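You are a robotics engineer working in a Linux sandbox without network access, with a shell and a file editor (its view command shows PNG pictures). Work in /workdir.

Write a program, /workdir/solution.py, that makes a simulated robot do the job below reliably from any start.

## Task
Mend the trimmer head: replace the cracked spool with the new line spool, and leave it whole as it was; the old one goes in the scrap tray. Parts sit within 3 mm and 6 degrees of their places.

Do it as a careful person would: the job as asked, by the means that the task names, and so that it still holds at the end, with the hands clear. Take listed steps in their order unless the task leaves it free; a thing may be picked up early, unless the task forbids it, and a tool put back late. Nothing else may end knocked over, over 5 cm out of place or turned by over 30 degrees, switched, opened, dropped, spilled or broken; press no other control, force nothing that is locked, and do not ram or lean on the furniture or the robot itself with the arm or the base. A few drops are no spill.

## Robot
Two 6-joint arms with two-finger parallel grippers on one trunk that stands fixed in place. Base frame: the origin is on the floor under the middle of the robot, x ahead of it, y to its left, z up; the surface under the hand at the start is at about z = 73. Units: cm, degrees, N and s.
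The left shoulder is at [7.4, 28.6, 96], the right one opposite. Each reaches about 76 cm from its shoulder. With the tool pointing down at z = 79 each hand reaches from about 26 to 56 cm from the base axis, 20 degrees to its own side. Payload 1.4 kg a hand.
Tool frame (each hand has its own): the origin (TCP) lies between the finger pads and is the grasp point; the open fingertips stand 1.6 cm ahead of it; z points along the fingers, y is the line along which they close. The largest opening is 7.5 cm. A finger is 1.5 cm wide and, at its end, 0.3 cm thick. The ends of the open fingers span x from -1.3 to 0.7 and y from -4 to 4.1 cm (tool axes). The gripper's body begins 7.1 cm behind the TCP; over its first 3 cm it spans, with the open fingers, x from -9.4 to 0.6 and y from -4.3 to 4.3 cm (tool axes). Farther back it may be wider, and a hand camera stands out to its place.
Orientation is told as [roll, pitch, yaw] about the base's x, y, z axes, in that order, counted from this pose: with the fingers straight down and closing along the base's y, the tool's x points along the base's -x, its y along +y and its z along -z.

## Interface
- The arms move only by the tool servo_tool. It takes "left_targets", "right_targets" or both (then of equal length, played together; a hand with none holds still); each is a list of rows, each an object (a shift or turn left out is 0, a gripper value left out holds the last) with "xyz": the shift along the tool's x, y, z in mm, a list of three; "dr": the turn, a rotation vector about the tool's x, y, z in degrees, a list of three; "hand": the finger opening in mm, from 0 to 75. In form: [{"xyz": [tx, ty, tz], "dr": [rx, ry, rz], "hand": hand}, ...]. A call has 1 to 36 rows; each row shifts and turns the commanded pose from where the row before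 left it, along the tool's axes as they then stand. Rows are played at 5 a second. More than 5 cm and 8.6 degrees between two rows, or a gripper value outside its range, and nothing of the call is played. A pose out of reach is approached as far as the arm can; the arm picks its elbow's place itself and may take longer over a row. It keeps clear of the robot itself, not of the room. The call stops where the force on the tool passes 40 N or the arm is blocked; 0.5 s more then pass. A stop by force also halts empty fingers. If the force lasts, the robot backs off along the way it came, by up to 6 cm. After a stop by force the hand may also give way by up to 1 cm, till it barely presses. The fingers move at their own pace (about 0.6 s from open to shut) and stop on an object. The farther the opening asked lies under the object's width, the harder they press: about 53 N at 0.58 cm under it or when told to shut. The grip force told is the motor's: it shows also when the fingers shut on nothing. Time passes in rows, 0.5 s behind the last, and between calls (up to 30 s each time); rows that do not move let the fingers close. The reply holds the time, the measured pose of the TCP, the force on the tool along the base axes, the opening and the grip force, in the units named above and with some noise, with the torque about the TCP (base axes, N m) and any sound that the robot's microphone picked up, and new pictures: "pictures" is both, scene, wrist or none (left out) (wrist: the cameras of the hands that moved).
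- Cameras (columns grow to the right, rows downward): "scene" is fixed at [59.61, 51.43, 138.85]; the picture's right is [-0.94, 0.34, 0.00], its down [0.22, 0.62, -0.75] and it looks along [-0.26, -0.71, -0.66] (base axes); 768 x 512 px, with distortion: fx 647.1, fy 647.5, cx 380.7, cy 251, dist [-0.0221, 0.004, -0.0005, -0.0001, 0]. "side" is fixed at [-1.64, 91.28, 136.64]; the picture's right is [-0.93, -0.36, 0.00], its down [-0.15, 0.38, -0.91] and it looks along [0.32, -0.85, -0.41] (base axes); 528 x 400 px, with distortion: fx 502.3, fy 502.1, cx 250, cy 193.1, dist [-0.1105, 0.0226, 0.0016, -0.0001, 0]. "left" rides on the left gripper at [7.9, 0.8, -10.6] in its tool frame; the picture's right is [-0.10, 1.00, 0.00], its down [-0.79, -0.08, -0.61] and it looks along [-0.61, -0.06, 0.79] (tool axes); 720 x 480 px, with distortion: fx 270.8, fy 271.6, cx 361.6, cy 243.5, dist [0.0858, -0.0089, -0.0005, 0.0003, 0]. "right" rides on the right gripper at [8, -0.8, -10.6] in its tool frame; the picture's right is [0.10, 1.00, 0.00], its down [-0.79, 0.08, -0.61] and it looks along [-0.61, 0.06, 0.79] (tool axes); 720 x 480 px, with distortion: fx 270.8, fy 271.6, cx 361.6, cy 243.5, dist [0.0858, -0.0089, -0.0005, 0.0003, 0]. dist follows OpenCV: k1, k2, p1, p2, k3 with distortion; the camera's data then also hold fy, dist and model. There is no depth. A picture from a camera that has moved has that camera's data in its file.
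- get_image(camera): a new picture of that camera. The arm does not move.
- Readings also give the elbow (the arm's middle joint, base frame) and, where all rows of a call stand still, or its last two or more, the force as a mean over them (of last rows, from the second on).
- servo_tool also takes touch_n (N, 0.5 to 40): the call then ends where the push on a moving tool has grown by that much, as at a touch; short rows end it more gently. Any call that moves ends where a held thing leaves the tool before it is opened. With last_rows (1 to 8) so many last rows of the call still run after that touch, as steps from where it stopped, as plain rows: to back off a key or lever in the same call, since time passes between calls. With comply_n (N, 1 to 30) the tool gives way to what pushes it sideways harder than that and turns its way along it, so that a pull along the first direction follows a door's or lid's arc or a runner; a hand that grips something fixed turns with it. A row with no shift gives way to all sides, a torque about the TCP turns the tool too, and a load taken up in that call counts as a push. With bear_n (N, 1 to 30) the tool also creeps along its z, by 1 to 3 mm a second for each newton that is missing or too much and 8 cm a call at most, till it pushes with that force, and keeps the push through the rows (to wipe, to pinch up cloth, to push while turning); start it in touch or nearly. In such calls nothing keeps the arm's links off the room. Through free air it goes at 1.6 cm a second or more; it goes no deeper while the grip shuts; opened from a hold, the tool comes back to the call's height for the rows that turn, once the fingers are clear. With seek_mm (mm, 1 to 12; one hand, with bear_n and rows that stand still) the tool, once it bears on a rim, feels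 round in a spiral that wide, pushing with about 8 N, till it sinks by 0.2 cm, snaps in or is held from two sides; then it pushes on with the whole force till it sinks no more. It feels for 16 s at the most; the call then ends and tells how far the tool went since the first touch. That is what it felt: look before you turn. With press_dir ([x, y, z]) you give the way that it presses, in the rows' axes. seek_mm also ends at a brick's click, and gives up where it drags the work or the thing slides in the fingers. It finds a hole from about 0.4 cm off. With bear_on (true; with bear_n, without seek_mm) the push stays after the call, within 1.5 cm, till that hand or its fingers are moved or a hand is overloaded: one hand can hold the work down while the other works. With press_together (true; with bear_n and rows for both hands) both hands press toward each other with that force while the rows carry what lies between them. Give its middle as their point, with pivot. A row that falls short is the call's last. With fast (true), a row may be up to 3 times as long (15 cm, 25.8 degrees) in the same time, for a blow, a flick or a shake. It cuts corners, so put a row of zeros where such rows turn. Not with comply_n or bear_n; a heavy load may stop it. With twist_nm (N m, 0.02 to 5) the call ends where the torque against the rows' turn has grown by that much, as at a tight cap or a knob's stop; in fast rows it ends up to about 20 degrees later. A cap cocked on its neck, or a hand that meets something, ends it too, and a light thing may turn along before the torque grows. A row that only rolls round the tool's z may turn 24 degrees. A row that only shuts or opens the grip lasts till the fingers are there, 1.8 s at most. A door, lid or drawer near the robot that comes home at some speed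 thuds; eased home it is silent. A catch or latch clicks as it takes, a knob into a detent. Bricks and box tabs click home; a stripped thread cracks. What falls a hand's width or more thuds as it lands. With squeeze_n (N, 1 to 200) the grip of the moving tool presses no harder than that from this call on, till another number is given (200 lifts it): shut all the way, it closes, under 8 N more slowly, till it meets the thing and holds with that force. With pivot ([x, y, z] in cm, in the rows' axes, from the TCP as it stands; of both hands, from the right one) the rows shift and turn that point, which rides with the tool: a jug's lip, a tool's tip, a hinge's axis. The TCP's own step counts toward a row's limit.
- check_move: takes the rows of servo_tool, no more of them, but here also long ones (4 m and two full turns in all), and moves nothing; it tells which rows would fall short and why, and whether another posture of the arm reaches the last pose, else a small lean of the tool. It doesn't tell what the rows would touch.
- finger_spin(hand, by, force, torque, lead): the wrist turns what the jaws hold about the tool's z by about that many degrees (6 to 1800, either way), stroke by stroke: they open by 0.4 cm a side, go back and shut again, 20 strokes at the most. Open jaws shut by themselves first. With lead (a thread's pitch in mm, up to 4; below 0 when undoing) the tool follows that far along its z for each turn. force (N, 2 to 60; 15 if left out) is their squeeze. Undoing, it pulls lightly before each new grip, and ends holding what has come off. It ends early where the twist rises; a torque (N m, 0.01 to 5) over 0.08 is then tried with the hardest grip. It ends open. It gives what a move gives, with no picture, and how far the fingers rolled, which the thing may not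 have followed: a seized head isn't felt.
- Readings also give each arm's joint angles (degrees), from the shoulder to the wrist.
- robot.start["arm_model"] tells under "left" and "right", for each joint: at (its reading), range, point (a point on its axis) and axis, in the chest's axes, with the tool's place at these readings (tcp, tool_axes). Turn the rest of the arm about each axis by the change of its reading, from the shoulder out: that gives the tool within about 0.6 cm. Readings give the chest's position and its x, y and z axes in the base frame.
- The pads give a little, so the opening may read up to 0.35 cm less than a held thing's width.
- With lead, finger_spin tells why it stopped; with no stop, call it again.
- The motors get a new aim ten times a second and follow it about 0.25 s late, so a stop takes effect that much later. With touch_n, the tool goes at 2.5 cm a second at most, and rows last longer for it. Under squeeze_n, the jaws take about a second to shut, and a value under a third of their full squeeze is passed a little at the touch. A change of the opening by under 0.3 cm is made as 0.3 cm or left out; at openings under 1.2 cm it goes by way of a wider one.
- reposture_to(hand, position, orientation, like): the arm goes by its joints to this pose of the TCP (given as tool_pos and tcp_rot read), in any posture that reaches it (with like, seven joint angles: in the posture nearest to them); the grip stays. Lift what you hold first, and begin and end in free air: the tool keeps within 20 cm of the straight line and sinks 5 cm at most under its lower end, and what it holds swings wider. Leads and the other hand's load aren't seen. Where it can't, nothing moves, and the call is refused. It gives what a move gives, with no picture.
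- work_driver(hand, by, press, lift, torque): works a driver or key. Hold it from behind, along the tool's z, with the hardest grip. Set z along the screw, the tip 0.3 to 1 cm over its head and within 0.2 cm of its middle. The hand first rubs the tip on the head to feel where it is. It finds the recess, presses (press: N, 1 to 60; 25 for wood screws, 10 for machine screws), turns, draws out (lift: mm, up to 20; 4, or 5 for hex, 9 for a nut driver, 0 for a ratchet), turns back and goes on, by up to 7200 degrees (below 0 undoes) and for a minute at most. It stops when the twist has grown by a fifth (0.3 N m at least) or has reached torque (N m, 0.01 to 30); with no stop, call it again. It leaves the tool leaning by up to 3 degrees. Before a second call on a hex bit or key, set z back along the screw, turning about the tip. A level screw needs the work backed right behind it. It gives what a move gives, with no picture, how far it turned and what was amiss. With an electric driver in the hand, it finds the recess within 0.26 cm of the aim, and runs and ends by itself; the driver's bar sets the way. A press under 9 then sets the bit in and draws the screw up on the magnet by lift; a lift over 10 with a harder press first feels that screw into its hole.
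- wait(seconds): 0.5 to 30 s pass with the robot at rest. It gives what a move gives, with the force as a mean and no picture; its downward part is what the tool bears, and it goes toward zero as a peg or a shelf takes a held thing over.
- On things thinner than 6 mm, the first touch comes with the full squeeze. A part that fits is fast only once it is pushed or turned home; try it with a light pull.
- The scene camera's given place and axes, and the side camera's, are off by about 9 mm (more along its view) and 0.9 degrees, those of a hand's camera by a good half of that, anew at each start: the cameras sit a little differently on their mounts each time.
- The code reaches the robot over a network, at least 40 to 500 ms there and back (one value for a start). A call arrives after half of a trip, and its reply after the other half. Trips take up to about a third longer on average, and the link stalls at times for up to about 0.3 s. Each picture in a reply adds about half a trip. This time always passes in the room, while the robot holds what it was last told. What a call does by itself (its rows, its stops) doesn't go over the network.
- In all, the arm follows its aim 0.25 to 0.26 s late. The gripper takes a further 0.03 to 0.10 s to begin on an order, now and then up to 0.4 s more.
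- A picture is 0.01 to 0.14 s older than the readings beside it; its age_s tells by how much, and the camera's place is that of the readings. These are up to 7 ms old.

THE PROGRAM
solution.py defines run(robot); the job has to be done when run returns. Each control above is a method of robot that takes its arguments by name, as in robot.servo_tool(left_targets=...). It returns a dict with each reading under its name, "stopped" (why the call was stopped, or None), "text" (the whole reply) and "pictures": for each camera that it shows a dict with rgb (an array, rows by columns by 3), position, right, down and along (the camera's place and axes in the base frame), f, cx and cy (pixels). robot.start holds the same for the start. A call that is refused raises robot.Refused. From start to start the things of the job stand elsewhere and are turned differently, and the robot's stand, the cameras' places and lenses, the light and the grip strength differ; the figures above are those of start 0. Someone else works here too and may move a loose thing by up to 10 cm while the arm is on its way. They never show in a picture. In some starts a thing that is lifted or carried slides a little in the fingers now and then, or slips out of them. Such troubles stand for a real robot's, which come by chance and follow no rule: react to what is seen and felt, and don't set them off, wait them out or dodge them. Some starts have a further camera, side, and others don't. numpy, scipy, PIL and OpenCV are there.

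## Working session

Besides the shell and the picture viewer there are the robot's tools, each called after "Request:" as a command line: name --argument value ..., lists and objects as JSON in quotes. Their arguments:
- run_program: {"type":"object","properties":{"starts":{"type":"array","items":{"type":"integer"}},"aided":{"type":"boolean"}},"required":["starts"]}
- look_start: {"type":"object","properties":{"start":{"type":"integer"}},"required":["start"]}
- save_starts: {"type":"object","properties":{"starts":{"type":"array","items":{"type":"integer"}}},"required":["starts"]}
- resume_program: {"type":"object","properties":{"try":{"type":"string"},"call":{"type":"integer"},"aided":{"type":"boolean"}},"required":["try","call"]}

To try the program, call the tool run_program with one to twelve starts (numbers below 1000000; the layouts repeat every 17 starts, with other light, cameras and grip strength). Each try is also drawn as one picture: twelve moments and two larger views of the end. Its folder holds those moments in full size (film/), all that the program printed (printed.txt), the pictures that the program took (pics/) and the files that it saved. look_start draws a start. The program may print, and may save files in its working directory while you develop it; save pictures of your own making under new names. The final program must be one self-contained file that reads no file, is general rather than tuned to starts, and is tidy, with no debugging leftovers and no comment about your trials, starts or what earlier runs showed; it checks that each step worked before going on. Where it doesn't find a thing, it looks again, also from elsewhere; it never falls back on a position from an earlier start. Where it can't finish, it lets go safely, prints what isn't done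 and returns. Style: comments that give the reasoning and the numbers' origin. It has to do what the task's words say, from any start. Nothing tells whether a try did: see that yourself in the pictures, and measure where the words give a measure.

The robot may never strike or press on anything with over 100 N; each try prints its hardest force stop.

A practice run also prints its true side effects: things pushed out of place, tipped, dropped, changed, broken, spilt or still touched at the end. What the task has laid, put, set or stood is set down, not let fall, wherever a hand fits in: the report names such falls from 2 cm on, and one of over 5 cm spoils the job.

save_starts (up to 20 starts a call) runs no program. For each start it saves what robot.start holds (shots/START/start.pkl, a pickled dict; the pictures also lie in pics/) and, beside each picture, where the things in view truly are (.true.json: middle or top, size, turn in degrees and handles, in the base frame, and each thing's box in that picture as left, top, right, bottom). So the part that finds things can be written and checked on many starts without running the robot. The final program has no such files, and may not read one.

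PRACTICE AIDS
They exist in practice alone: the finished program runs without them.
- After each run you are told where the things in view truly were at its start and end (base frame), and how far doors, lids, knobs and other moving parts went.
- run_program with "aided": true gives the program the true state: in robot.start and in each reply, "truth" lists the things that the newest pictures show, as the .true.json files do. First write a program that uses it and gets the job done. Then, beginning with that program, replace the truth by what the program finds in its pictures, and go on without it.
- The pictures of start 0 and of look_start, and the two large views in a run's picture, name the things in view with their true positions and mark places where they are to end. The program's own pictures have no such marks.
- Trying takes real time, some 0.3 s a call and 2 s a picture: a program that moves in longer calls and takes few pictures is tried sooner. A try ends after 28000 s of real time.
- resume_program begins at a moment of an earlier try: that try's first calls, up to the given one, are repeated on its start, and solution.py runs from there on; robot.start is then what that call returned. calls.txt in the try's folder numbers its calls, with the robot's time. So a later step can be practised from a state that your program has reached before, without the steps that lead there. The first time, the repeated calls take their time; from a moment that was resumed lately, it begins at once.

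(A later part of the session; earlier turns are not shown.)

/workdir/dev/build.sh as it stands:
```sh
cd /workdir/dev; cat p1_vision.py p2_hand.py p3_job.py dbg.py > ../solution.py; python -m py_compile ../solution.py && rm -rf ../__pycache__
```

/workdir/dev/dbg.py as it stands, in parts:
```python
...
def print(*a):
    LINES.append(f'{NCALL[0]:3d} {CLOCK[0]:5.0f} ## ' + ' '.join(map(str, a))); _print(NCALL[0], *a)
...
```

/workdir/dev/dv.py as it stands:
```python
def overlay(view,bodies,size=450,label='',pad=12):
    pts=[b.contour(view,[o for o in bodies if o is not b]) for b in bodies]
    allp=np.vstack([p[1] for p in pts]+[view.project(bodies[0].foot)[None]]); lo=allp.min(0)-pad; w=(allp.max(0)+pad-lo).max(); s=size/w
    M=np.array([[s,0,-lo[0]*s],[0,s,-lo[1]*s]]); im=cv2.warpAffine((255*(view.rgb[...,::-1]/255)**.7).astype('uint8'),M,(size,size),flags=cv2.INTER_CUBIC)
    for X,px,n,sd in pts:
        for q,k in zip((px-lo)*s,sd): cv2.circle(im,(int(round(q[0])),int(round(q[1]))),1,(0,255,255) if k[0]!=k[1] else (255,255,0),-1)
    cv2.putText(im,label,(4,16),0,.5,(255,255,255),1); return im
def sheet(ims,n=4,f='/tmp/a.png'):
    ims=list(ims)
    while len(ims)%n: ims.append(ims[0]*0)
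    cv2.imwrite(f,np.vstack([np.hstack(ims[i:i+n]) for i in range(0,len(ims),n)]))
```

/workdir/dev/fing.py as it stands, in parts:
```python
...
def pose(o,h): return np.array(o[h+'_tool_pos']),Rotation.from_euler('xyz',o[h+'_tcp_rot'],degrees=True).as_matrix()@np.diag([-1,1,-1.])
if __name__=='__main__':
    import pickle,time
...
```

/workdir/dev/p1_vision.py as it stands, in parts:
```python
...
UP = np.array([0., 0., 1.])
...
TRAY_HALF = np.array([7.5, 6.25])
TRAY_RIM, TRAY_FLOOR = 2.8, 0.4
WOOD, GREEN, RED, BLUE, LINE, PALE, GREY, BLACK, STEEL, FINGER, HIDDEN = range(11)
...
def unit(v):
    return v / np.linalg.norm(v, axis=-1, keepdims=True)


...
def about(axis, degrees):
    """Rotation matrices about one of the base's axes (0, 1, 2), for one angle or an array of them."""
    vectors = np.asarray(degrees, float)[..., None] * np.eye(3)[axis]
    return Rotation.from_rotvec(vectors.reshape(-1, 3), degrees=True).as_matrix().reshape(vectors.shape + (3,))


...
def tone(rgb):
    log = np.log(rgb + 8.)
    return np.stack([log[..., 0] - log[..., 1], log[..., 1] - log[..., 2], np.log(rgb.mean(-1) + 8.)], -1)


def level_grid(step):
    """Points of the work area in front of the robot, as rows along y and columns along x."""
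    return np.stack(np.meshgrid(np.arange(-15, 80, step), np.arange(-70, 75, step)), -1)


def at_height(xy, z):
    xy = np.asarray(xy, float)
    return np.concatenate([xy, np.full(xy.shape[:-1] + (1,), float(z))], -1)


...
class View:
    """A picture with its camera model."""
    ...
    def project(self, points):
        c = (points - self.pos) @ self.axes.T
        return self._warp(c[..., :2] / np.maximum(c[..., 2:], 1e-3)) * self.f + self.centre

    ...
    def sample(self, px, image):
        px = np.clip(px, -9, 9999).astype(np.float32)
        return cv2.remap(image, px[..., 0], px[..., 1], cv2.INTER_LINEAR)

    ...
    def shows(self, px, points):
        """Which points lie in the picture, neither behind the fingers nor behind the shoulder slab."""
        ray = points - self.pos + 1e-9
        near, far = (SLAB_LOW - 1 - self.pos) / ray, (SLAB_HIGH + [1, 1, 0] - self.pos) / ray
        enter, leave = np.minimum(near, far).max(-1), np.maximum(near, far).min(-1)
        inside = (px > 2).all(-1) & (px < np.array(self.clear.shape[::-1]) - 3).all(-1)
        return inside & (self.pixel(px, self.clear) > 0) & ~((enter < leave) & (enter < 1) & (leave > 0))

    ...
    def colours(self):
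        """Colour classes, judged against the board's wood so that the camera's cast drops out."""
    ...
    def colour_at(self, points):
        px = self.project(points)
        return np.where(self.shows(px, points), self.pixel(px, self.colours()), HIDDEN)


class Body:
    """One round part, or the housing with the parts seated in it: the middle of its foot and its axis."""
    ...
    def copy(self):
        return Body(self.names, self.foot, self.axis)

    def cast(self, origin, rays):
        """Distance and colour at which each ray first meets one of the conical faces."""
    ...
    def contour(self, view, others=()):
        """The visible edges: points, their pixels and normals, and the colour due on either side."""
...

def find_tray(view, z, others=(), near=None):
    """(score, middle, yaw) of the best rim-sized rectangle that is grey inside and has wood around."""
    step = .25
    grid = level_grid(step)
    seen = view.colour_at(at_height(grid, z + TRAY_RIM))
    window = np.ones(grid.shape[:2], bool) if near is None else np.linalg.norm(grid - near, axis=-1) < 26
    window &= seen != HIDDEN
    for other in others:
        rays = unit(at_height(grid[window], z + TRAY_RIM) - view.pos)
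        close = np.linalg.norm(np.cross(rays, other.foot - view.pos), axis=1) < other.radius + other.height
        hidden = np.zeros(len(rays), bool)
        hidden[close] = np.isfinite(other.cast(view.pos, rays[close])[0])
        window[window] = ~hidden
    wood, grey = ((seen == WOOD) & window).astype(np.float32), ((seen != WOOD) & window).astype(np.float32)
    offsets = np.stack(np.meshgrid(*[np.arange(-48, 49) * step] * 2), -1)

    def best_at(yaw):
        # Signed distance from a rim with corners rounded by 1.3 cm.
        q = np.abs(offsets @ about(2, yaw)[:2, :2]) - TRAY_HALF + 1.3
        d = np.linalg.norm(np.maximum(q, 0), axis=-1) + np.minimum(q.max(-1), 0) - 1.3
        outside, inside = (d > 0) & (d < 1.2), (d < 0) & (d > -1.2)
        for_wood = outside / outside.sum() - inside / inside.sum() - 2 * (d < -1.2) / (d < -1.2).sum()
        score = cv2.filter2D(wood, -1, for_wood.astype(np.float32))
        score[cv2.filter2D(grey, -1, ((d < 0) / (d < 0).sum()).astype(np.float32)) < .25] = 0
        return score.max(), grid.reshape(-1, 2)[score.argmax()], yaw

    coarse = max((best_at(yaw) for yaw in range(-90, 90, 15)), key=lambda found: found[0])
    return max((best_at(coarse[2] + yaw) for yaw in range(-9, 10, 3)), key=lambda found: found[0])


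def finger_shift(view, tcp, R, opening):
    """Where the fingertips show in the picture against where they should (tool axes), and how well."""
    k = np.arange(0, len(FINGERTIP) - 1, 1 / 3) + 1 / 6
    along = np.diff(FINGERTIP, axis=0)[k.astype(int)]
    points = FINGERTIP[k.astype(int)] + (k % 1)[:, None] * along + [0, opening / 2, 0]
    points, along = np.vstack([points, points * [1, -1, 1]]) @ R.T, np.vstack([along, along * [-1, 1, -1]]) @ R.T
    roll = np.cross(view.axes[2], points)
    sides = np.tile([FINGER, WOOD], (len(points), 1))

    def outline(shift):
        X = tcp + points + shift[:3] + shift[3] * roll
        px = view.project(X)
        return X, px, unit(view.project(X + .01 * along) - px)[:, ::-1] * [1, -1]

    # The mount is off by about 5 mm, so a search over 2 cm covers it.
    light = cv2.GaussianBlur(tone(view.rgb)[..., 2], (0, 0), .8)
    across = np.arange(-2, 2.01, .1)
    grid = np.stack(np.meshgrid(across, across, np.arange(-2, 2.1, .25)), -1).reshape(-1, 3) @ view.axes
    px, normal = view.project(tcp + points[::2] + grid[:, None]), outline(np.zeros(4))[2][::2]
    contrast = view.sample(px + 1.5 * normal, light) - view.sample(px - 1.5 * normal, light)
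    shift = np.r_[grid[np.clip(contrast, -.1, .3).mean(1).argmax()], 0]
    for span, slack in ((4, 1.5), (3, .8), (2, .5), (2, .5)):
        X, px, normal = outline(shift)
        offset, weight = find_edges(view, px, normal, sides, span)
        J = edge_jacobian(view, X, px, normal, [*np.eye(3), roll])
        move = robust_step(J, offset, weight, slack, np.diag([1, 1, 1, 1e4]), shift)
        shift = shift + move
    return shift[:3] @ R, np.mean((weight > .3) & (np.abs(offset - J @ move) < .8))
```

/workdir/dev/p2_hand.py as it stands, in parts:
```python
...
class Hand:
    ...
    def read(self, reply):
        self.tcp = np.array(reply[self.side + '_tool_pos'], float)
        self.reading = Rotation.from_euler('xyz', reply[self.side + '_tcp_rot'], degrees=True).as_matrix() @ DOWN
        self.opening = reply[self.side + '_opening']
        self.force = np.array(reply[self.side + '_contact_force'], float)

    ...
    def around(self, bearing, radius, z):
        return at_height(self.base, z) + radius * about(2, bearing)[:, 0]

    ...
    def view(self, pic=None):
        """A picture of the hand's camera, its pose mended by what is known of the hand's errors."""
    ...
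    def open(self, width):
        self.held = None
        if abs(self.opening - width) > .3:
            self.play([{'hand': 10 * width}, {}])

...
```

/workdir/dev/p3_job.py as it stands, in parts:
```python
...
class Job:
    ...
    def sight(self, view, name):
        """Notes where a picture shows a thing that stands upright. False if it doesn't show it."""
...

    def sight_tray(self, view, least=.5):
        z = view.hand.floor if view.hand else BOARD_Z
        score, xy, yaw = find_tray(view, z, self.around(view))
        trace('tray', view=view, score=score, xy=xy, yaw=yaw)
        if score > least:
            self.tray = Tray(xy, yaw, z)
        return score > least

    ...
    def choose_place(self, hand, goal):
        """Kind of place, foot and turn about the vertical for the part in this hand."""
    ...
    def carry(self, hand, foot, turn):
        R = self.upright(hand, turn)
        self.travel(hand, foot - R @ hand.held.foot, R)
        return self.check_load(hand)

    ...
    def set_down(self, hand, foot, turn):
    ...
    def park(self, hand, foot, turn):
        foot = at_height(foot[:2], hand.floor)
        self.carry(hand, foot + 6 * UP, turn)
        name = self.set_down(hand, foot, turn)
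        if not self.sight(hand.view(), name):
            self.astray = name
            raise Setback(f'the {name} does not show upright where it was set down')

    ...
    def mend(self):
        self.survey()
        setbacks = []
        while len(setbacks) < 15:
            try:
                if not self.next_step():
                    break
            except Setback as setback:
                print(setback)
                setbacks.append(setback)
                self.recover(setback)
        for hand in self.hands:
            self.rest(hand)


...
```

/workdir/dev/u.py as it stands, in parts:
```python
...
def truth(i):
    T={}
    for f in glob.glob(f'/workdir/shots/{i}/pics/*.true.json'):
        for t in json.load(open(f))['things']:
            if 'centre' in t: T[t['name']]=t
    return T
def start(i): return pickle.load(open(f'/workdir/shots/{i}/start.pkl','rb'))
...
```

Request:
run_program --starts '[2]' --aided true

```text
start 2: the program ran to its end; ended at 207 s after 153 calls; force stops 0; side effects: th worn is still touched; picture: runs/012_start2/film.png
truly, at the start (base frame, cm): trimmer head middle [36.8, -5.1, 77.4], turned -87.0 degrees; new line spool middle [36.4, -28.3, 76.2], turned 142.0 degrees; bump knob middle [36.8, -5.1, 81.8], turned -87.0 degrees; head cover middle [36.8, -5.1, 81.0], turned -87.0 degrees; scrap tray top [47.0, 14.4, 74.6], turned 90.0 degrees; trimmer head board middle [39.5, -7.6, 73.6], turned -90.0 degrees; scrap tray middle [47.0, 14.4, 75.6], turned -90.0 degrees; trimmer head leaflet middle [70.6, -7.2, 86.3], turned -96.0 degrees
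truly, at the end (base frame, cm): trimmer head middle [36.8, -5.1, 77.4], turned -87.0 degrees; new line spool middle [36.4, -28.3, 76.2], turned 142.0 degrees; bump knob middle [46.7, -35.9, 76.0], turned -87.0 degrees; head cover middle [46.9, -18.8, 75.5], turned -86.0 degrees; cracked spool middle [24.1, 47.0, 97.3], turned -6.0 degrees; scrap tray top [47.0, 14.4, 74.6], turned 90.0 degrees
64 looking for the tray elsewhere
68 the tray was not beside the hand
70 looking for the tray elsewhere
74 the tray was not beside the hand
76 looking for the tray elsewhere
80 the tray was not beside the hand
82 looking for the tray elsewhere
86 the tray was not beside the hand
88 looking for the tray elsewhere
92 the tray was not beside the hand
94 looking for the tray elsewhere
98 the tray was not beside the hand
100 looking for the tray elsewhere
104 the tray was not beside the hand
106 looking for the tray elsewhere
110 the tray was not beside the hand
112 looking for the tray elsewhere
116 the tray was not beside the hand
118 looking for the tray elsewhere
122 the tray was not beside the hand
124 looking for the tray elsewhere
128 the tray was not beside the hand
130 looking for the tray elsewhere
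134 the tray was not beside the hand
136 looking for the tray elsewhere
140 the tray was not beside the hand
142 looking for the tray elsewhere
146 the tray was not beside the hand
148 looking for the tray elsewhere
152 the tray was not beside the hand
```

```bash
cd /workdir; head -90 runs/012_start2/trace.txt | cut -c1-190
cat > dev/lg.py <<'EOF'
import pickle,glob,sys,cv2,numpy as np
exec(open('/workdir/dev/p1_vision.py').read()); exec(open('/workdir/dev/dv.py').read())
np.set_printoptions(precision=2,suppress=True,linewidth=190)
def load(r): return pickle.load(open(glob.glob(f'/workdir/runs/{int(r):03d}_*/log.pkl')[0],'rb'))
class H: pass
def mkview(L,d):
    p=L[d['id']]; v=View(dict(rgb=cv2.imdecode(p[1],1)[...,::-1],position=d['pos'],right=d['axes'][0],down=d['axes'][1],along=d['axes'][2],f=d['f'][0],fy=d['f'][1],cx=d['centre'][0],cy=d['centre'][1],dist=d['dist']))
    v.clear=np.unpackbits(p[2]).reshape(v.clear.shape); v.truth=p[3]
    if d['hand']: v.hand=H(); v.hand.side,v.hand.tcp,v.hand.R,v.hand.opening,v.hand.floor=d['hand']
    return v
PAL=np.array([[60,140,200],[0,200,0],[0,0,255],[255,0,0],[0,0,0],[0,0,0],[128,128,128]],np.uint8)
def full(v,bodies=(),label='',classes=False):
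    im=PAL[v.colours()].copy() if classes else (255*(v.rgb[...,::-1]/255)**.7).astype('uint8').copy()
    im[v.clear==0]=im[v.clear==0]//2+np.uint8([60,0,60])
    for b in bodies:
        for q in b.contour(v,[o for o in bodies if o is not b])[1]: cv2.circle(im,tuple(np.rint(q).astype(int).tolist()),0,(0,255,255),-1)
    cv2.putText(im,label,(4,16),0,.6,(255,255,255),2); return cv2.resize(im,(720,480))
if __name__=='__main__':
    L=load(sys.argv[1]); ims=[]; mode=sys.argv[2]
    for i in map(int,sys.argv[3:]):
        e=L[i]; v=mkview(L,e[1]); B=[Body(*e[2])]+[Body(*o) for o in e[3]] if e[0]!='tray' else []
        if mode=='z': ims.append(overlay(v,B[:1]+[b for b in B[1:] if np.linalg.norm((b.foot-B[0].foot)[:2])<6],400,str(i)))
        else:
            ims.append(full(v,B,str(i)))
            if mode=='c': ims.append(full(v,B,str(i),True))
    sheet(ims,4 if mode=='z' else 2)
EOF
```

```text
  0     0 detect #1 left housing 4 [36.05 -3.13 73.  ] tilt 3.35 e 0.86 c 0.96 v 0.88 T[36.8, -5.1] z74.2 t0
  0     0 detect #2 left new spool 1 [ 36.7  -27.32  73.62] tilt 1.07 e 1.0 c 0.88 v 1.0 T[36.4, -28.3] z74.2 t0
  3     9 detect #6 right housing 4 [38.27 -3.86 74.9 ] tilt 4.37 e 0.93 c 0.91 v 1.0 T[36.8, -5.1] z74.2 t0
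  3     9 grip cover right [ 0. -5. 20.] 2.47
  5    11 detect #9 right housing 4 [36.52 -3.93 74.51] tilt 0.25 e 0.92 c 0.92 v 1.0 T[36.8, -5.1] z74.2 t0
  8    14 detect #13 right housing 4 [36.55 -3.79 74.54] tilt 0.11 e 0.91 c 0.93 v 1.0 T[36.8, -5.1] z74.2 t0
 10    17 near [ 0.03 -0.03  1.01] F [ 0.5 -0.3  1.3]
 12    20 closed cover [36.56 -3.85 83.01] 5.7 F [1.1 0.3 2.9]
 13    23 !! pop  [] [36.63, -3.85, 85.65]
 15    24 held #21 right cover 1 [36.63 -3.84 84.85] tilt 1.31 e 0.73 c  v  T[36.8, -5.1] z84.3 t1
 15    24 place 1.88 board [ 47.   -18.    74.54] 0
 18    27 held #26 right cover 1 [ 46.98 -18.06  85.38] tilt 1.35 e 0.68 c  v  T[46.9, -18.7] z85.1 t1
 21    36 down [-0.13 -0.14 -0.22] True F [-1.5 -0.1  1. ]
 25    40 detect #34 right cover 1 [ 46.9  -18.15  74.33] tilt 0.25 e 0.87 c 0.99 v 1.0 T[46.9, -18.8] z74.2 t0
 25    40 grip knob right [  0.   0. -10.] 3.23
 28    44 detect #38 right housing 3 [36.51 -4.03 74.41] tilt 0.58 e 0.84 c 0.96 v 1.0 T[36.8, -5.1] z74.2 t0
 31    47 detect #42 right housing 3 [36.68 -4.07 74.29] tilt 0.19 e 0.81 c 0.96 v 1.0 T[36.8, -5.1] z74.2 t0
 33    50 near [0.   0.04 1.01] F [0.3 0.2 1. ]
 35    54 closed knob [36.68 -4.03 82.64] 4.68 F [0.8 0.9 0.5]
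 38    57 held #50 right knob 1 [36.65 -4.06 83.14] tilt 0.44 e 0.94 c  v  T[36.8, -5.1] z83.0 t0
 38    57 place 2.56 board [ 47.   -36.    74.29] 0
 40    61 held #54 right knob 1 [ 47.19 -36.03  83.53] tilt 0.72 e 0.94 c  v  T[47.0, -36.0] z83.6 t1
 43    69 down [-0.14 -0.03 -0.27] True F [-1.   0.5  1.7]
 47    74 detect #62 right knob 1 [ 46.75 -36.16  74.13] tilt 0.61 e 1.0 c 1.0 v 1.0 T[46.7, -35.9] z74.2 t0
 47    74 grip cracked spool left [  0. -10. -40.] 2.52
 51    85 detect #67 left housing 2 [37.41 -4.11 74.1 ] tilt 0.6 e 0.75 c 0.95 v 1.0 T[36.8, -5.1] z74.2 t0
 54    88 detect #71 left housing 2 [37.3  -4.03 74.05] tilt 0.13 e 0.76 c 0.95 v 0.99 T[36.8, -5.1] z74.2 t0
 56    91 near [0.03 0.04 0.9 ] F [-1.4  1.2  0.7]
 58    95 closed cracked spool [37.17 -4.09 81.66] 3.09 F [-2.3  1.5  0. ]
 61    98 held #79 left cracked spool 1 [37.21 -4.01 81.64] tilt 0.07 e 0.98 c  v  T[36.7, -5.0] z81.6 t1
 61    98 place 0.74 tray [46.75 15.   74.6 ] 20
 61    98 place 0.74 tray [46.75 15.   74.6 ] 20
 64   102 held #85 left cracked spool 1 [39.47  5.92 83.13] tilt 1.42 e 0.75 c  v  T[39.2, 5.2] z83.2 t1
 64   102 tray #86 0.33 [47.25 15.  ] -90 ([47.0, 14.4, 75.6], -90.0)
 64   102 ## looking for the tray elsewhere
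 65   102 tray #88 0.4 [50.25 17.  ] -84 ([47.0, 14.4, 75.6], -90.0)
 66   102 tray #90 0.47 [46.75 15.25] -90 ([47.0, 14.4, 75.6], -90.0)
 68   106 tray #93 0.55 [47.25 15.25] -90 ([47.0, 14.4, 75.6], -90.0)
 68   106 ## the tray was not beside the hand
 68   106 place 0.85 tray [47.25 15.25 74.45] 20
 68   106 place 0.85 tray [47.25 15.25 74.45] 20
 70   108 held #98 left cracked spool 1 [40.    5.87 83.05] tilt 0.58 e 0.76 c  v  T[39.7, 5.1] z83.2 t1
 70   108 tray #99 0.31 [47.25 15.  ] -90 ([47.0, 14.4, 75.6], -90.0)
 70   108 ## looking for the tray elsewhere
 71   108 tray #101 0.42 [50.5 17. ] -90 ([47.0, 14.4, 75.6], -90.0)
 72   108 tray #103 0.44 [46.75 15.25] -90 ([47.0, 14.4, 75.6], -90.0)
 74   112 tray #106 0.54 [47.25 15.25] -90 ([47.0, 14.4, 75.6], -90.0)
 74   112 ## the tray was not beside the hand
 74   112 place 0.9 tray [47.25 15.25 74.45] 20
 74   112 place 0.9 tray [47.25 15.25 74.45] 20
 76   115 held #111 left cracked spool 1 [39.7   6.17 83.27] tilt 0.72 e 0.68 c  v  T[39.4, 5.4] z83.4 t0
 76   115 tray #112 0.3 [47.25 15.  ] -90 ([47.0, 14.4, 75.6], -90.0)
 76   115 ## looking for the tray elsewhere
 77   115 tray #114 0.42 [50.5  17.25] -90 ([47.0, 14.4, 75.6], -90.0)
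 78   115 tray #116 0.45 [46.75 15.25] -90 ([47.0, 14.4, 75.6], -90.0)
 80   119 tray #119 0.53 [47.25 15.25] -90 ([47.0, 14.4, 75.6], -90.0)
 80   119 ## the tray was not beside the hand
 80   119 place 0.9 tray [47.25 15.25 74.45] 20
 80   119 place 0.9 tray [47.25 15.25 74.45] 20
 82   122 held #124 left cracked spool 1 [39.9   6.16 83.3 ] tilt 0.35 e 0.67 c  v  T[39.6, 5.5] z83.4 t1
 82   122 tray #125 0.3 [47. 15.] -90 ([47.0, 14.4, 75.6], -90.0)
 82   122 ## looking for the tray elsewhere
 83   122 tray #127 0.41 [50.5 17. ] -90 ([47.0, 14.4, 75.6], -90.0)
 84   122 tray #129 0.43 [46.75 15.25] -90 ([47.0, 14.4, 75.6], -90.0)
 86   126 tray #132 0.54 [47.25 15.5 ] -90 ([47.0, 14.4, 75.6], -90.0)
 86   126 ## the tray was not beside the hand
 86   126 place 0.92 tray [47.25 15.5  74.45] 20
 86   126 place 0.92 tray [47.25 15.5  74.45] 20
 88   129 held #137 left cracked spool 1 [40.02  6.14 83.39] tilt 0.16 e 0.66 c  v  T[39.7, 5.4] z83.5 t1
 88   129 tray #138 0.29 [47.25 15.  ] -90 ([47.0, 14.4, 75.6], -90.0)
 88   129 ## looking for the tray elsewhere
 89   129 tray #140 0.42 [50.5 17. ] -90 ([47.0, 14.4, 75.6], -90.0)
 90   129 tray #142 0.44 [46.75 15.25] -90 ([47.0, 14.4, 75.6], -90.0)
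 92   133 tray #145 0.52 [47.25 15.5 ] -90 ([47.0, 14.4, 75.6], -90.0)
 92   133 ## the tray was not beside the hand
 92   133 place 0.92 tray [47.25 15.5  74.45] 20
 92   133 place 0.92 tray [47.25 15.5  74.45] 20
 94   136 held #150 left cracked spool 1 [39.95  6.38 83.24] tilt 0.29 e 0.67 c  v  T[39.7, 5.7] z83.4 t1
 94   136 tray #151 0.31 [47. 15.] -90 ([47.0, 14.4, 75.6], -90.0)
 94   136 ## looking for the tray elsewhere
 95   136 tray #153 0.41 [50.75 17.  ] -90 ([47.0, 14.4, 75.6], -90.0)
 96   136 tray #155 0.42 [46.75 15.25] -90 ([47.0, 14.4, 75.6], -90.0)
 98   140 tray #158 0.53 [47.25 15.25] -90 ([47.0, 14.4, 75.6], -90.0)
 98   140 ## the tray was not beside the hand
 98   140 place 0.9 tray [47.25 15.25 74.45] 20
 98   140 place 0.9 tray [47.25 15.25 74.45] 20
100   143 held #163 left cracked spool 1 [40.1   5.99 83.08] tilt 0.47 e 0.69 c  v  T[39.8, 5.2] z83.2 t1
100   143 tray #164 0.3 [47.25 15.  ] -90 ([47.0, 14.4, 75.6], -90.0)
100   143 ## looking for the tray elsewhere
101   143 tray #166 0.41 [50.75 17.  ] -90 ([47.0, 14.4, 75.6], -90.0)
```

```bash
cd /workdir/dev; python lg.py 12 c 86 90 93
```

```text
(no output)
```

View /tmp/a.png

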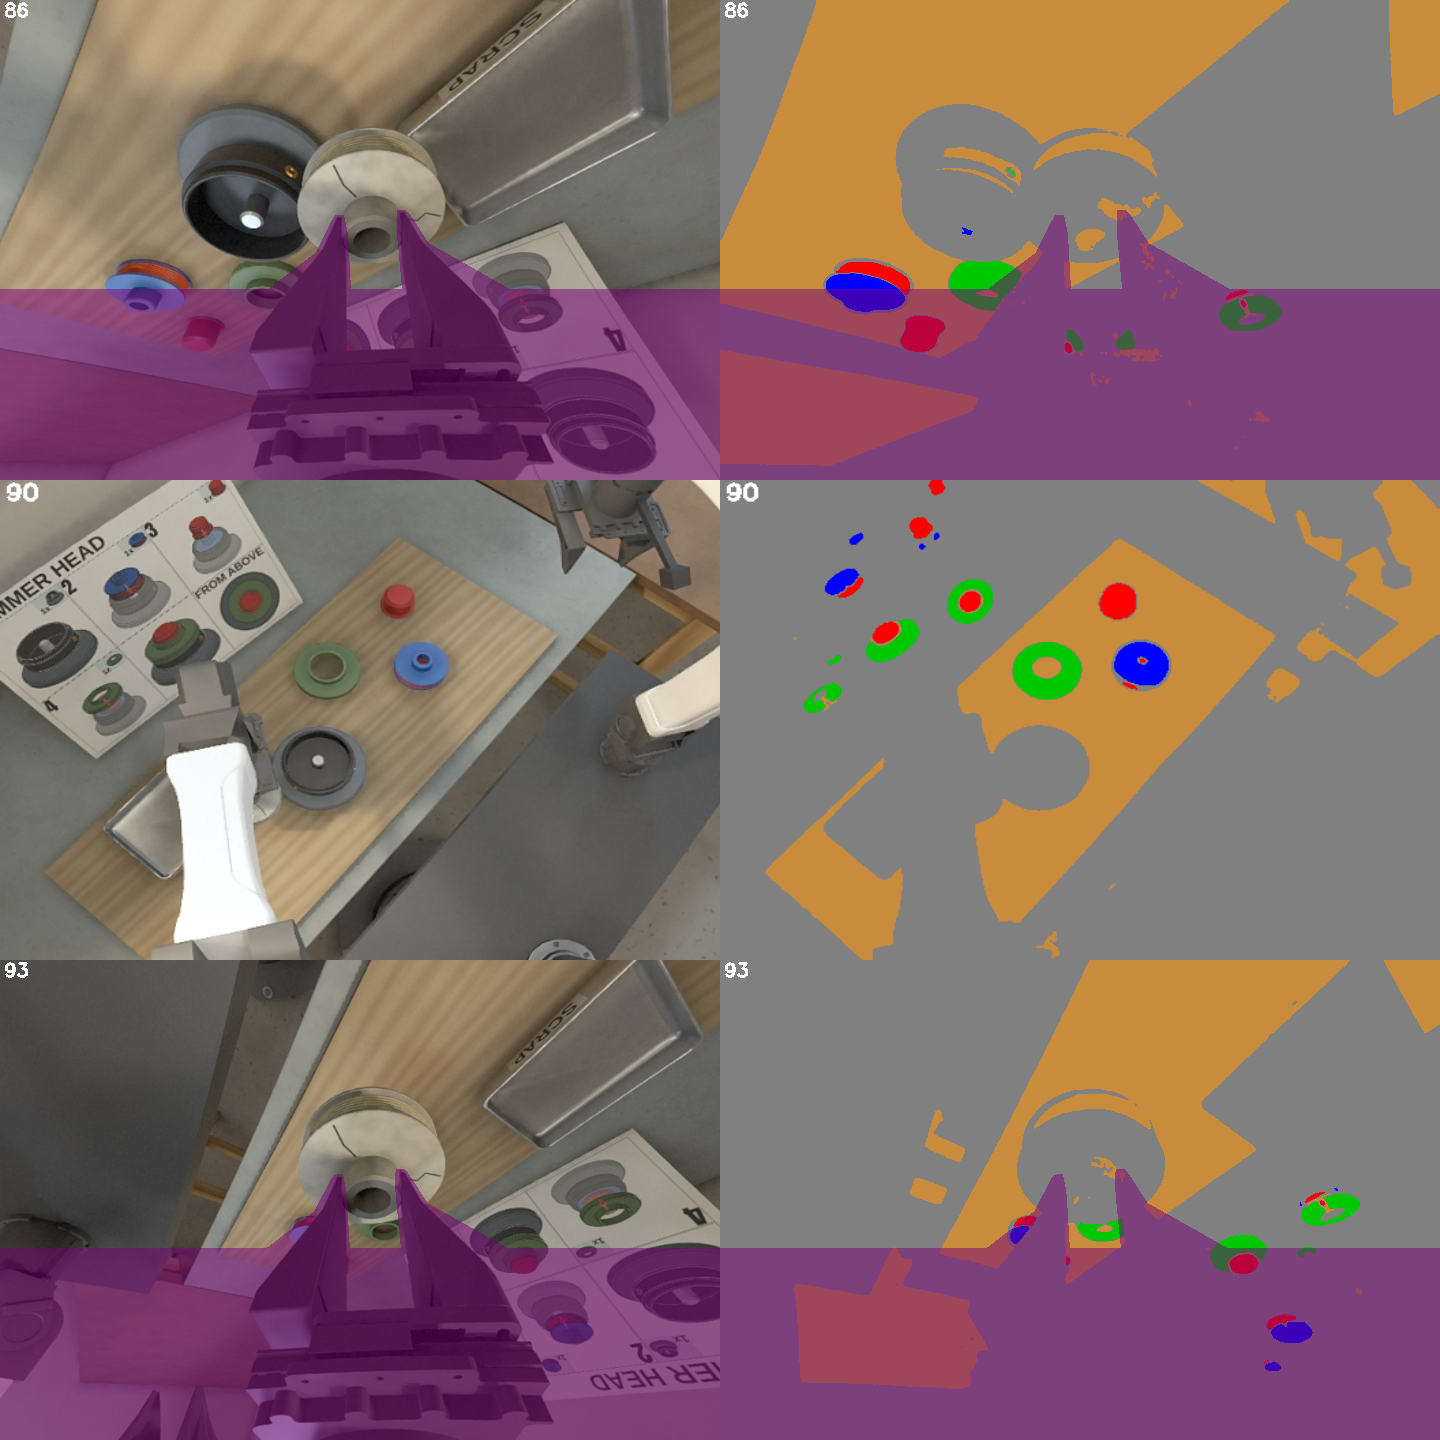

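```bash
cd /workdir/dev; python - <<'EOF'
s=open('p1_vision.py').read()
i=s.index("def find_tray("); j=s.index("def finger_shift(")
s=s[:i]+'''def in_sight(view, points, others):
    """Which of these points the picture shows, with none of the bodies in the way."""
    shown = view.shows(view.project(points), points)
    for other in others:
        rays = unit(points - view.pos)
        close = shown & (np.linalg.norm(np.cross(rays, other.foot - view.pos), axis=-1) < other.radius + other.height)
        shown[close] = np.isinf(other.cast(view.pos, rays[close])[0])
    return shown


def find_tray(view, z, others=(), ban=None):
    """(score, middle, yaw) of the best rim-sized rectangle with edges all round, wood beside it and
    none in it. The picture is laid flat at the rim's height, where the rim has its true shape."""
    step = .3
    grid = level_grid(step)
    rim = at_height(grid, z + TRAY_RIM)
    shown = in_sight(view, rim, others)
    wood = (view.colour_at(rim) == WOOD) & shown
    light = view.sample(view.project(rim), cv2.GaussianBlur(tone(view.rgb)[..., 2], (0, 0), .8))
    slope = np.stack(np.gradient(light)[::-1], -1)
    offsets = np.stack(np.meshgrid(*[np.arange(-40, 41) * step] * 2), -1)

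    def total(image, kernel):
        return cv2.filter2D(image.astype(np.float32), -1, kernel.astype(np.float32), borderType=cv2.BORDER_CONSTANT)

    def share(count, kernel):
        return count / np.maximum(total(shown, kernel), .6 * kernel.sum())

    def best_at(yaw):
        axes = about(2, yaw)[:2, :2]
        q = np.abs(offsets @ axes) - TRAY_HALF
        d = q.max(-1)
        line = (np.abs(d + .1) < step / 2) & (q.min(-1) < -1.3)  # without the rounded corners
        across = np.abs(slope @ axes)
        edges = [cv2.dilate(((across[..., k] - 2 * across[..., 1 - k]) / .04).clip(0, 1), np.ones((2, 2))) for k in (0, 1)]
        edges = share(sum(total(edges[k] * shown, line & (q.argmax(-1) == k)) for k in (0, 1)), line)
        beside, inside = (d > 0) & (d < 1.2), (d < 0) & (q.min(-1) < -1.3)
        score = edges * np.sqrt(share(total(wood, beside), beside).clip(0)) - 4 * share(total(wood, inside), inside)
        if ban is not None: score[np.linalg.norm(grid-ban,axis=-1)<9]=0
        return score.max(), grid.reshape(-1, 2)[score.argmax()], yaw

    coarse = max((best_at(yaw) for yaw in range(-90, 90, 6)), key=lambda found: found[0])
    return max((coarse, best_at(coarse[2] - 2), best_at(coarse[2] + 2)), key=lambda found: found[0])


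'''+s[j:]
open('p1_vision.py','w').write(s)
EOF
cat > t6.py <<'EOF'
from lg import *
from u import start,truth
import time
L=load(12)
for i in (86,88,90,93):
    v=mkview(L,L[i][1]); o=[Body(*L[i-1][2])] if L[i-1][0]=='held' else []
    t=time.time(); print(i,find_tray(v,74.2,o),find_tray(v,74.2,o,ban=np.array([47,15])),time.time()-t)
exec(open('p2_hand.py').read()); exec(open('p3_job.py').read())
def trace(*a,**k): pass
class Rb: pass
for i in range(0,17):
    r=Rb(); r.start=start(i); T=truth(i); j=Job(r); P=r.start['pictures']; c=np.array(T['scrap tray']['centre'][:2]); out=[]
    views=[h.view(P[h.side]) for h in j.hands]+[View(P[k]) for k in ('scene','side')]
    for n in ('housing','new spool'):
        for v in views[::-1]: j.sight(v,n)
    for v in views:
        z=v.hand.floor if v.hand else 74.2
        s,xy,yaw=find_tray(v,z,j.around(v)); f=find_tray(v,z,j.around(v),ban=c)
        out.append(f"{s:.2f} d{np.linalg.norm(xy-c):4.1f} y{(yaw-T['scrap tray']['yaw']+90)%180-90:3.0f} f{f[0]:.2f}")
    print(i,' | '.join(out))
EOF
python t6.py
```

```text
86 (np.float64(0.695429703249403), array([47.1, 14.9]), -90) (np.float64(0.3171960670233811), array([ 18.6, -19.9]), -90) 3.457750082015991
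88 (np.float64(0.37736242480582205), array([50.4, 17.3]), -84) (np.float64(0.3697331235552173), array([ 36.6, -53.2]), 0) 3.2421741485595703
90 (np.float64(0.352934664593189), array([16.8, -7. ]), -90) (np.float64(0.352934664593189), array([16.8, -7. ]), -90) 3.232144832611084
93 (np.float64(0.684173634272748), array([47.4, 15.5]), -92) (np.float64(0.45047476678701004), array([17.4, -5.2]), -90) 3.1752803325653076
0 0.58 d 2.1 y -1 f0.41 | 0.79 d 3.1 y  5 f0.36 | 0.88 d 1.1 y  1 f0.37 | 0.55 d 0.9 y  5 f0.32
1 0.67 d 1.6 y -4 f0.35 | 0.43 d 2.4 y -2 f0.32 | 0.75 d 1.2 y  0 f0.29 | 0.88 d 0.5 y  0 f0.43
2 0.75 d 1.1 y  0 f0.39 | 0.73 d 0.5 y  0 f0.33 | 0.44 d 6.7 y  0 f0.37 | 0.65 d 0.9 y -2 f0.44
3 0.39 d37.5 y -2 f0.39 | 0.70 d 3.2 y -2 f0.38 | 0.89 d 0.8 y  0 f0.40 | 0.46 d32.8 y-30 f0.46
4 0.67 d 0.4 y  0 f0.41 | 0.76 d 1.6 y -2 f0.36 | 0.73 d 0.6 y  0 f0.45 | 0.39 d45.4 y  0 f0.39
5 0.37 d40.4 y -3 f0.37 | 0.33 d70.2 y -5 f0.33 | 0.54 d85.1 y-89 f0.54 | 0.88 d 0.7 y -1 f0.37
6 0.81 d 0.6 y -2 f0.35 | 0.77 d 3.1 y -2 f0.37 | 0.40 d51.8 y 80 f0.40 | 0.76 d 1.8 y  2 f0.44
7 0.82 d 1.5 y -5 f0.47 | 0.70 d 1.2 y -1 f0.36 | 0.75 d 1.9 y -1 f0.26 | 0.50 d 0.4 y -1 f0.41
8 0.84 d 0.5 y -1 f0.34 | 0.71 d 2.2 y  1 f0.31 | 0.52 d 1.4 y -1 f0.34 | 0.55 d 0.4 y -1 f0.46
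9 0.86 d 0.5 y  3 f0.36 | 0.71 d 1.6 y  1 f0.35 | 0.35 d32.3 y  1 f0.35 | 0.88 d 0.9 y -1 f0.41
10 0.76 d 0.9 y  4 f0.42 | 0.80 d 1.9 y -2 f0.35 | 0.75 d 4.2 y  0 f0.36 | 0.85 d 0.7 y -2 f0.39
11 0.28 d66.0 y  4 f0.28 | 0.51 d75.9 y  0 f0.51 | 0.87 d 0.8 y  0 f0.49 | 0.58 d 0.8 y  0 f0.30
12 0.79 d 0.8 y -2 f0.42 | 0.63 d 2.1 y  2 f0.29 | 0.77 d 2.4 y  2 f0.36 | 0.65 d 1.2 y -2 f0.40
13 0.60 d 0.2 y -1 f0.38 | 0.55 d 2.7 y-85 f0.42 | 0.73 d 5.8 y  1 f0.34 | 0.49 d 0.5 y -1 f0.47
14 0.88 d 1.7 y -1 f0.37 | 0.76 d 1.8 y -1 f0.35 | 0.37 d 0.8 y -1 f0.31 | 0.67 d 0.3 y -1 f0.51
15 0.35 d 0.8 y  0 f0.33 | 0.62 d 1.4 y -2 f0.35 | 0.70 d 2.6 y -2 f0.38 | 0.43 d31.6 y 88 f0.43
16 0.55 d 3.6 y  0 f0.37 | 0.65 d 2.1 y  2 f0.33 | 0.86 d 0.7 y -2 f0.45 | 0.76 d 0.2 y  2 f0.39
```

```bash
cd /workdir/dev; python - <<'EOF'
s=open('p1_vision.py').read()
s=s.replace("""    step = .3
    grid = level_grid(step)
    rim =""","""    step = .45
    grid = level_grid(step)
    rim =""").replace("np.arange(-40, 41) * step","np.arange(-26, 27) * step")
s=s.replace("""        beside, inside = (d > 0) & (d < 1.2), (d < 0) & (q.min(-1) < -1.3)
        score = edges * np.sqrt(share(total(wood, beside), beside).clip(0)) - 4 * share(total(wood, inside), inside)
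""","""        beside = [(d > 0) & (d < 1.2) & (q[..., k] < -1.3) for k in (0, 1)]
        corner = np.minimum(*[share(total(wood, strip), strip) for strip in beside]).clip(0, .6) / .6
        score = edges * np.sqrt(corner) - 4 * total(wood, d < -.3) / (d < -.3).sum()
""").replace("/ .04).clip(0, 1)","/ .05).clip(0, 1)")
open('p1_vision.py','w').write(s)
EOF
python t6.py
```

```text
86 (np.float64(0.8408617533846573), array([47.1 , 15.05]), -88) (np.float64(0.47676331207073536), array([39.9 , -6.55]), 18) 1.388721227645874
88 (np.float64(0.5105524646563288), array([50.25, 17.3 ]), -84) (np.float64(0.40374260231460324), array([39.  , -2.95]), -84) 1.433525800704956
90 (np.float64(0.40391359479912026), array([46.65, 15.05]), -90) (np.float64(0.2937529940676053), array([ 25.5, -56.5]), -88) 1.3850040435791016
93 (np.float64(0.8617966718958802), array([47.1, 15.5]), -90) (np.float64(0.48765705130397463), array([ 17.4, -33.1]), -82) 1.4130926132202148
0 0.76 d 2.0 y  5 f0.34 | 0.94 d 3.2 y  3 f0.36 | 1.00 d 1.0 y -1 f0.46 | 0.80 d 1.2 y  5 f0.33
1 0.73 d 1.1 y -4 f0.35 | 0.53 d 1.8 y  0 f0.34 | 0.84 d 1.5 y  0 f0.35 | 1.00 d 0.5 y  2 f0.30
2 0.80 d 1.2 y  4 f0.26 | 0.83 d 0.8 y -2 f0.39 | 0.60 d 7.1 y -2 f0.38 | 0.82 d 0.7 y -2 f0.42
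3 0.33 d46.3 y -8 f0.33 | 0.79 d 3.1 y -8 f0.32 | 0.99 d 0.8 y  0 f0.28 | 0.53 d62.5 y  2 f0.53
4 0.78 d 1.3 y  8 f0.38 | 0.88 d 1.5 y -2 f0.44 | 0.91 d 0.8 y  0 f0.48 | 0.52 d21.8 y-88 f0.52
5 0.43 d47.0 y -5 f0.43 | 0.38 d58.7 y -1 f0.38 | 0.49 d29.2 y-33 f0.49 | 0.98 d 0.8 y  1 f0.48
6 0.94 d 0.5 y  2 f0.36 | 0.94 d 3.1 y -4 f0.51 | 0.47 d26.9 y-36 f0.47 | 0.89 d 1.8 y  4 f0.52
7 0.91 d 1.4 y -3 f0.20 | 0.88 d 1.2 y -3 f0.52 | 0.87 d 1.7 y -1 f0.31 | 0.63 d 0.6 y -1 f0.53
8 0.97 d 0.4 y  1 f0.30 | 0.82 d 2.2 y  5 f0.29 | 0.62 d 1.2 y -3 f0.39 | 0.67 d 0.1 y -1 f0.56
9 0.94 d 1.1 y  3 f0.36 | 0.83 d 2.0 y -3 f0.44 | 0.48 d22.1 y-15 f0.48 | 0.99 d 0.8 y  1 f0.49
10 0.84 d 1.5 y  6 f0.39 | 0.91 d 2.1 y -4 f0.32 | 0.87 d 4.1 y  2 f0.32 | 0.97 d 0.8 y  2 f0.51
11 0.37 d29.1 y-48 f0.37 | 0.52 d55.6 y  0 f0.52 | 0.97 d 1.2 y  0 f0.32 | 0.36 d 1.2 y 76 f0.35
12 0.93 d 0.6 y -2 f0.21 | 0.80 d 2.3 y  4 f0.45 | 0.87 d 2.1 y  0 f0.27 | 0.86 d 1.2 y -4 f0.68
13 0.63 d 1.4 y  5 f0.34 | 0.66 d 1.8 y -7 f0.37 | 0.79 d 6.3 y  1 f0.38 | 0.50 d53.9 y 89 f0.50
14 1.00 d 1.7 y  1 f0.37 | 0.88 d 1.8 y -3 f0.40 | 0.35 d 0.8 y  1 f0.28 | 0.81 d 0.3 y -1 f0.53
15 0.42 d 2.4 y 88 f0.39 | 0.80 d 1.5 y  2 f0.38 | 0.84 d 1.8 y  2 f0.54 | 0.45 d31.6 y-90 f0.45
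16 0.74 d 3.8 y  4 f0.35 | 0.75 d 2.3 y  4 f0.44 | 0.97 d 1.0 y -2 f0.44 | 0.82 d 0.4 y -4 f0.50
```

```bash
cd /workdir/dev; python - <<'EOF'
s=open('p3_job.py').read()
s=s.replace("def sight_tray(self, view, least=.5):","def sight_tray(self, view, least=.6):")
s=s.replace("""        self.carry(hand, foot + 6 * UP, turn)
        name = self.set_down(hand, foot, turn)
        view = hand.view()
        self.sight(view, name)
        self.sight_tray(view, .35)""","""        if self.sight_tray(self.carry(hand, foot + 8 * UP, turn)):
            foot = self.choose_place(hand, 'tray')[1]
        name = self.set_down(hand, foot, turn)
        view = hand.view()
        self.sight(view, name)
        self.sight_tray(view)""")
s=s.replace("xy=xy, yaw=yaw)","xy=xy, yaw=yaw, others=self.around(view))")
s=s.replace("while len(setbacks) < 15:","while len(setbacks) < 6:")
open('p3_job.py','w').write(s)
EOF
sh build.sh
```

```text
(no output)
```

Request:
run_program --starts '[2]' --aided true

```text
start 2: the program ran to its end; ended at 294 s after 191 calls; force stops 0; side effects: none; picture: runs/013_start2/film.png
truly, at the start (base frame, cm): trimmer head middle [36.8, -5.1, 77.4], turned -87.0 degrees; new line spool middle [36.4, -28.3, 76.2], turned 142.0 degrees; bump knob middle [36.8, -5.1, 81.8], turned -87.0 degrees; head cover middle [36.8, -5.1, 81.0], turned -87.0 degrees; scrap tray top [47.0, 14.4, 74.6], turned 90.0 degrees; trimmer head board middle [39.5, -7.6, 73.6], turned -90.0 degrees; scrap tray middle [47.0, 14.4, 75.6], turned -90.0 degrees; trimmer head leaflet middle [70.6, -7.2, 86.3], turned -96.0 degrees
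truly, at the end (base frame, cm): trimmer head middle [36.8, -5.1, 77.4], turned -87.0 degrees; new line spool middle [36.8, -5.0, 79.6], turned 156.0 degrees; bump knob middle [36.8, -5.1, 81.8], turned -86.0 degrees; head cover middle [36.8, -5.1, 81.0], turned -87.0 degrees; cracked spool middle [46.6, 14.2, 76.6], turned -77.0 degrees; scrap tray top [47.0, 14.4, 74.6], turned 90.0 degrees
84 the new spool slipped from the fingers
121 the knob is not where it was
```

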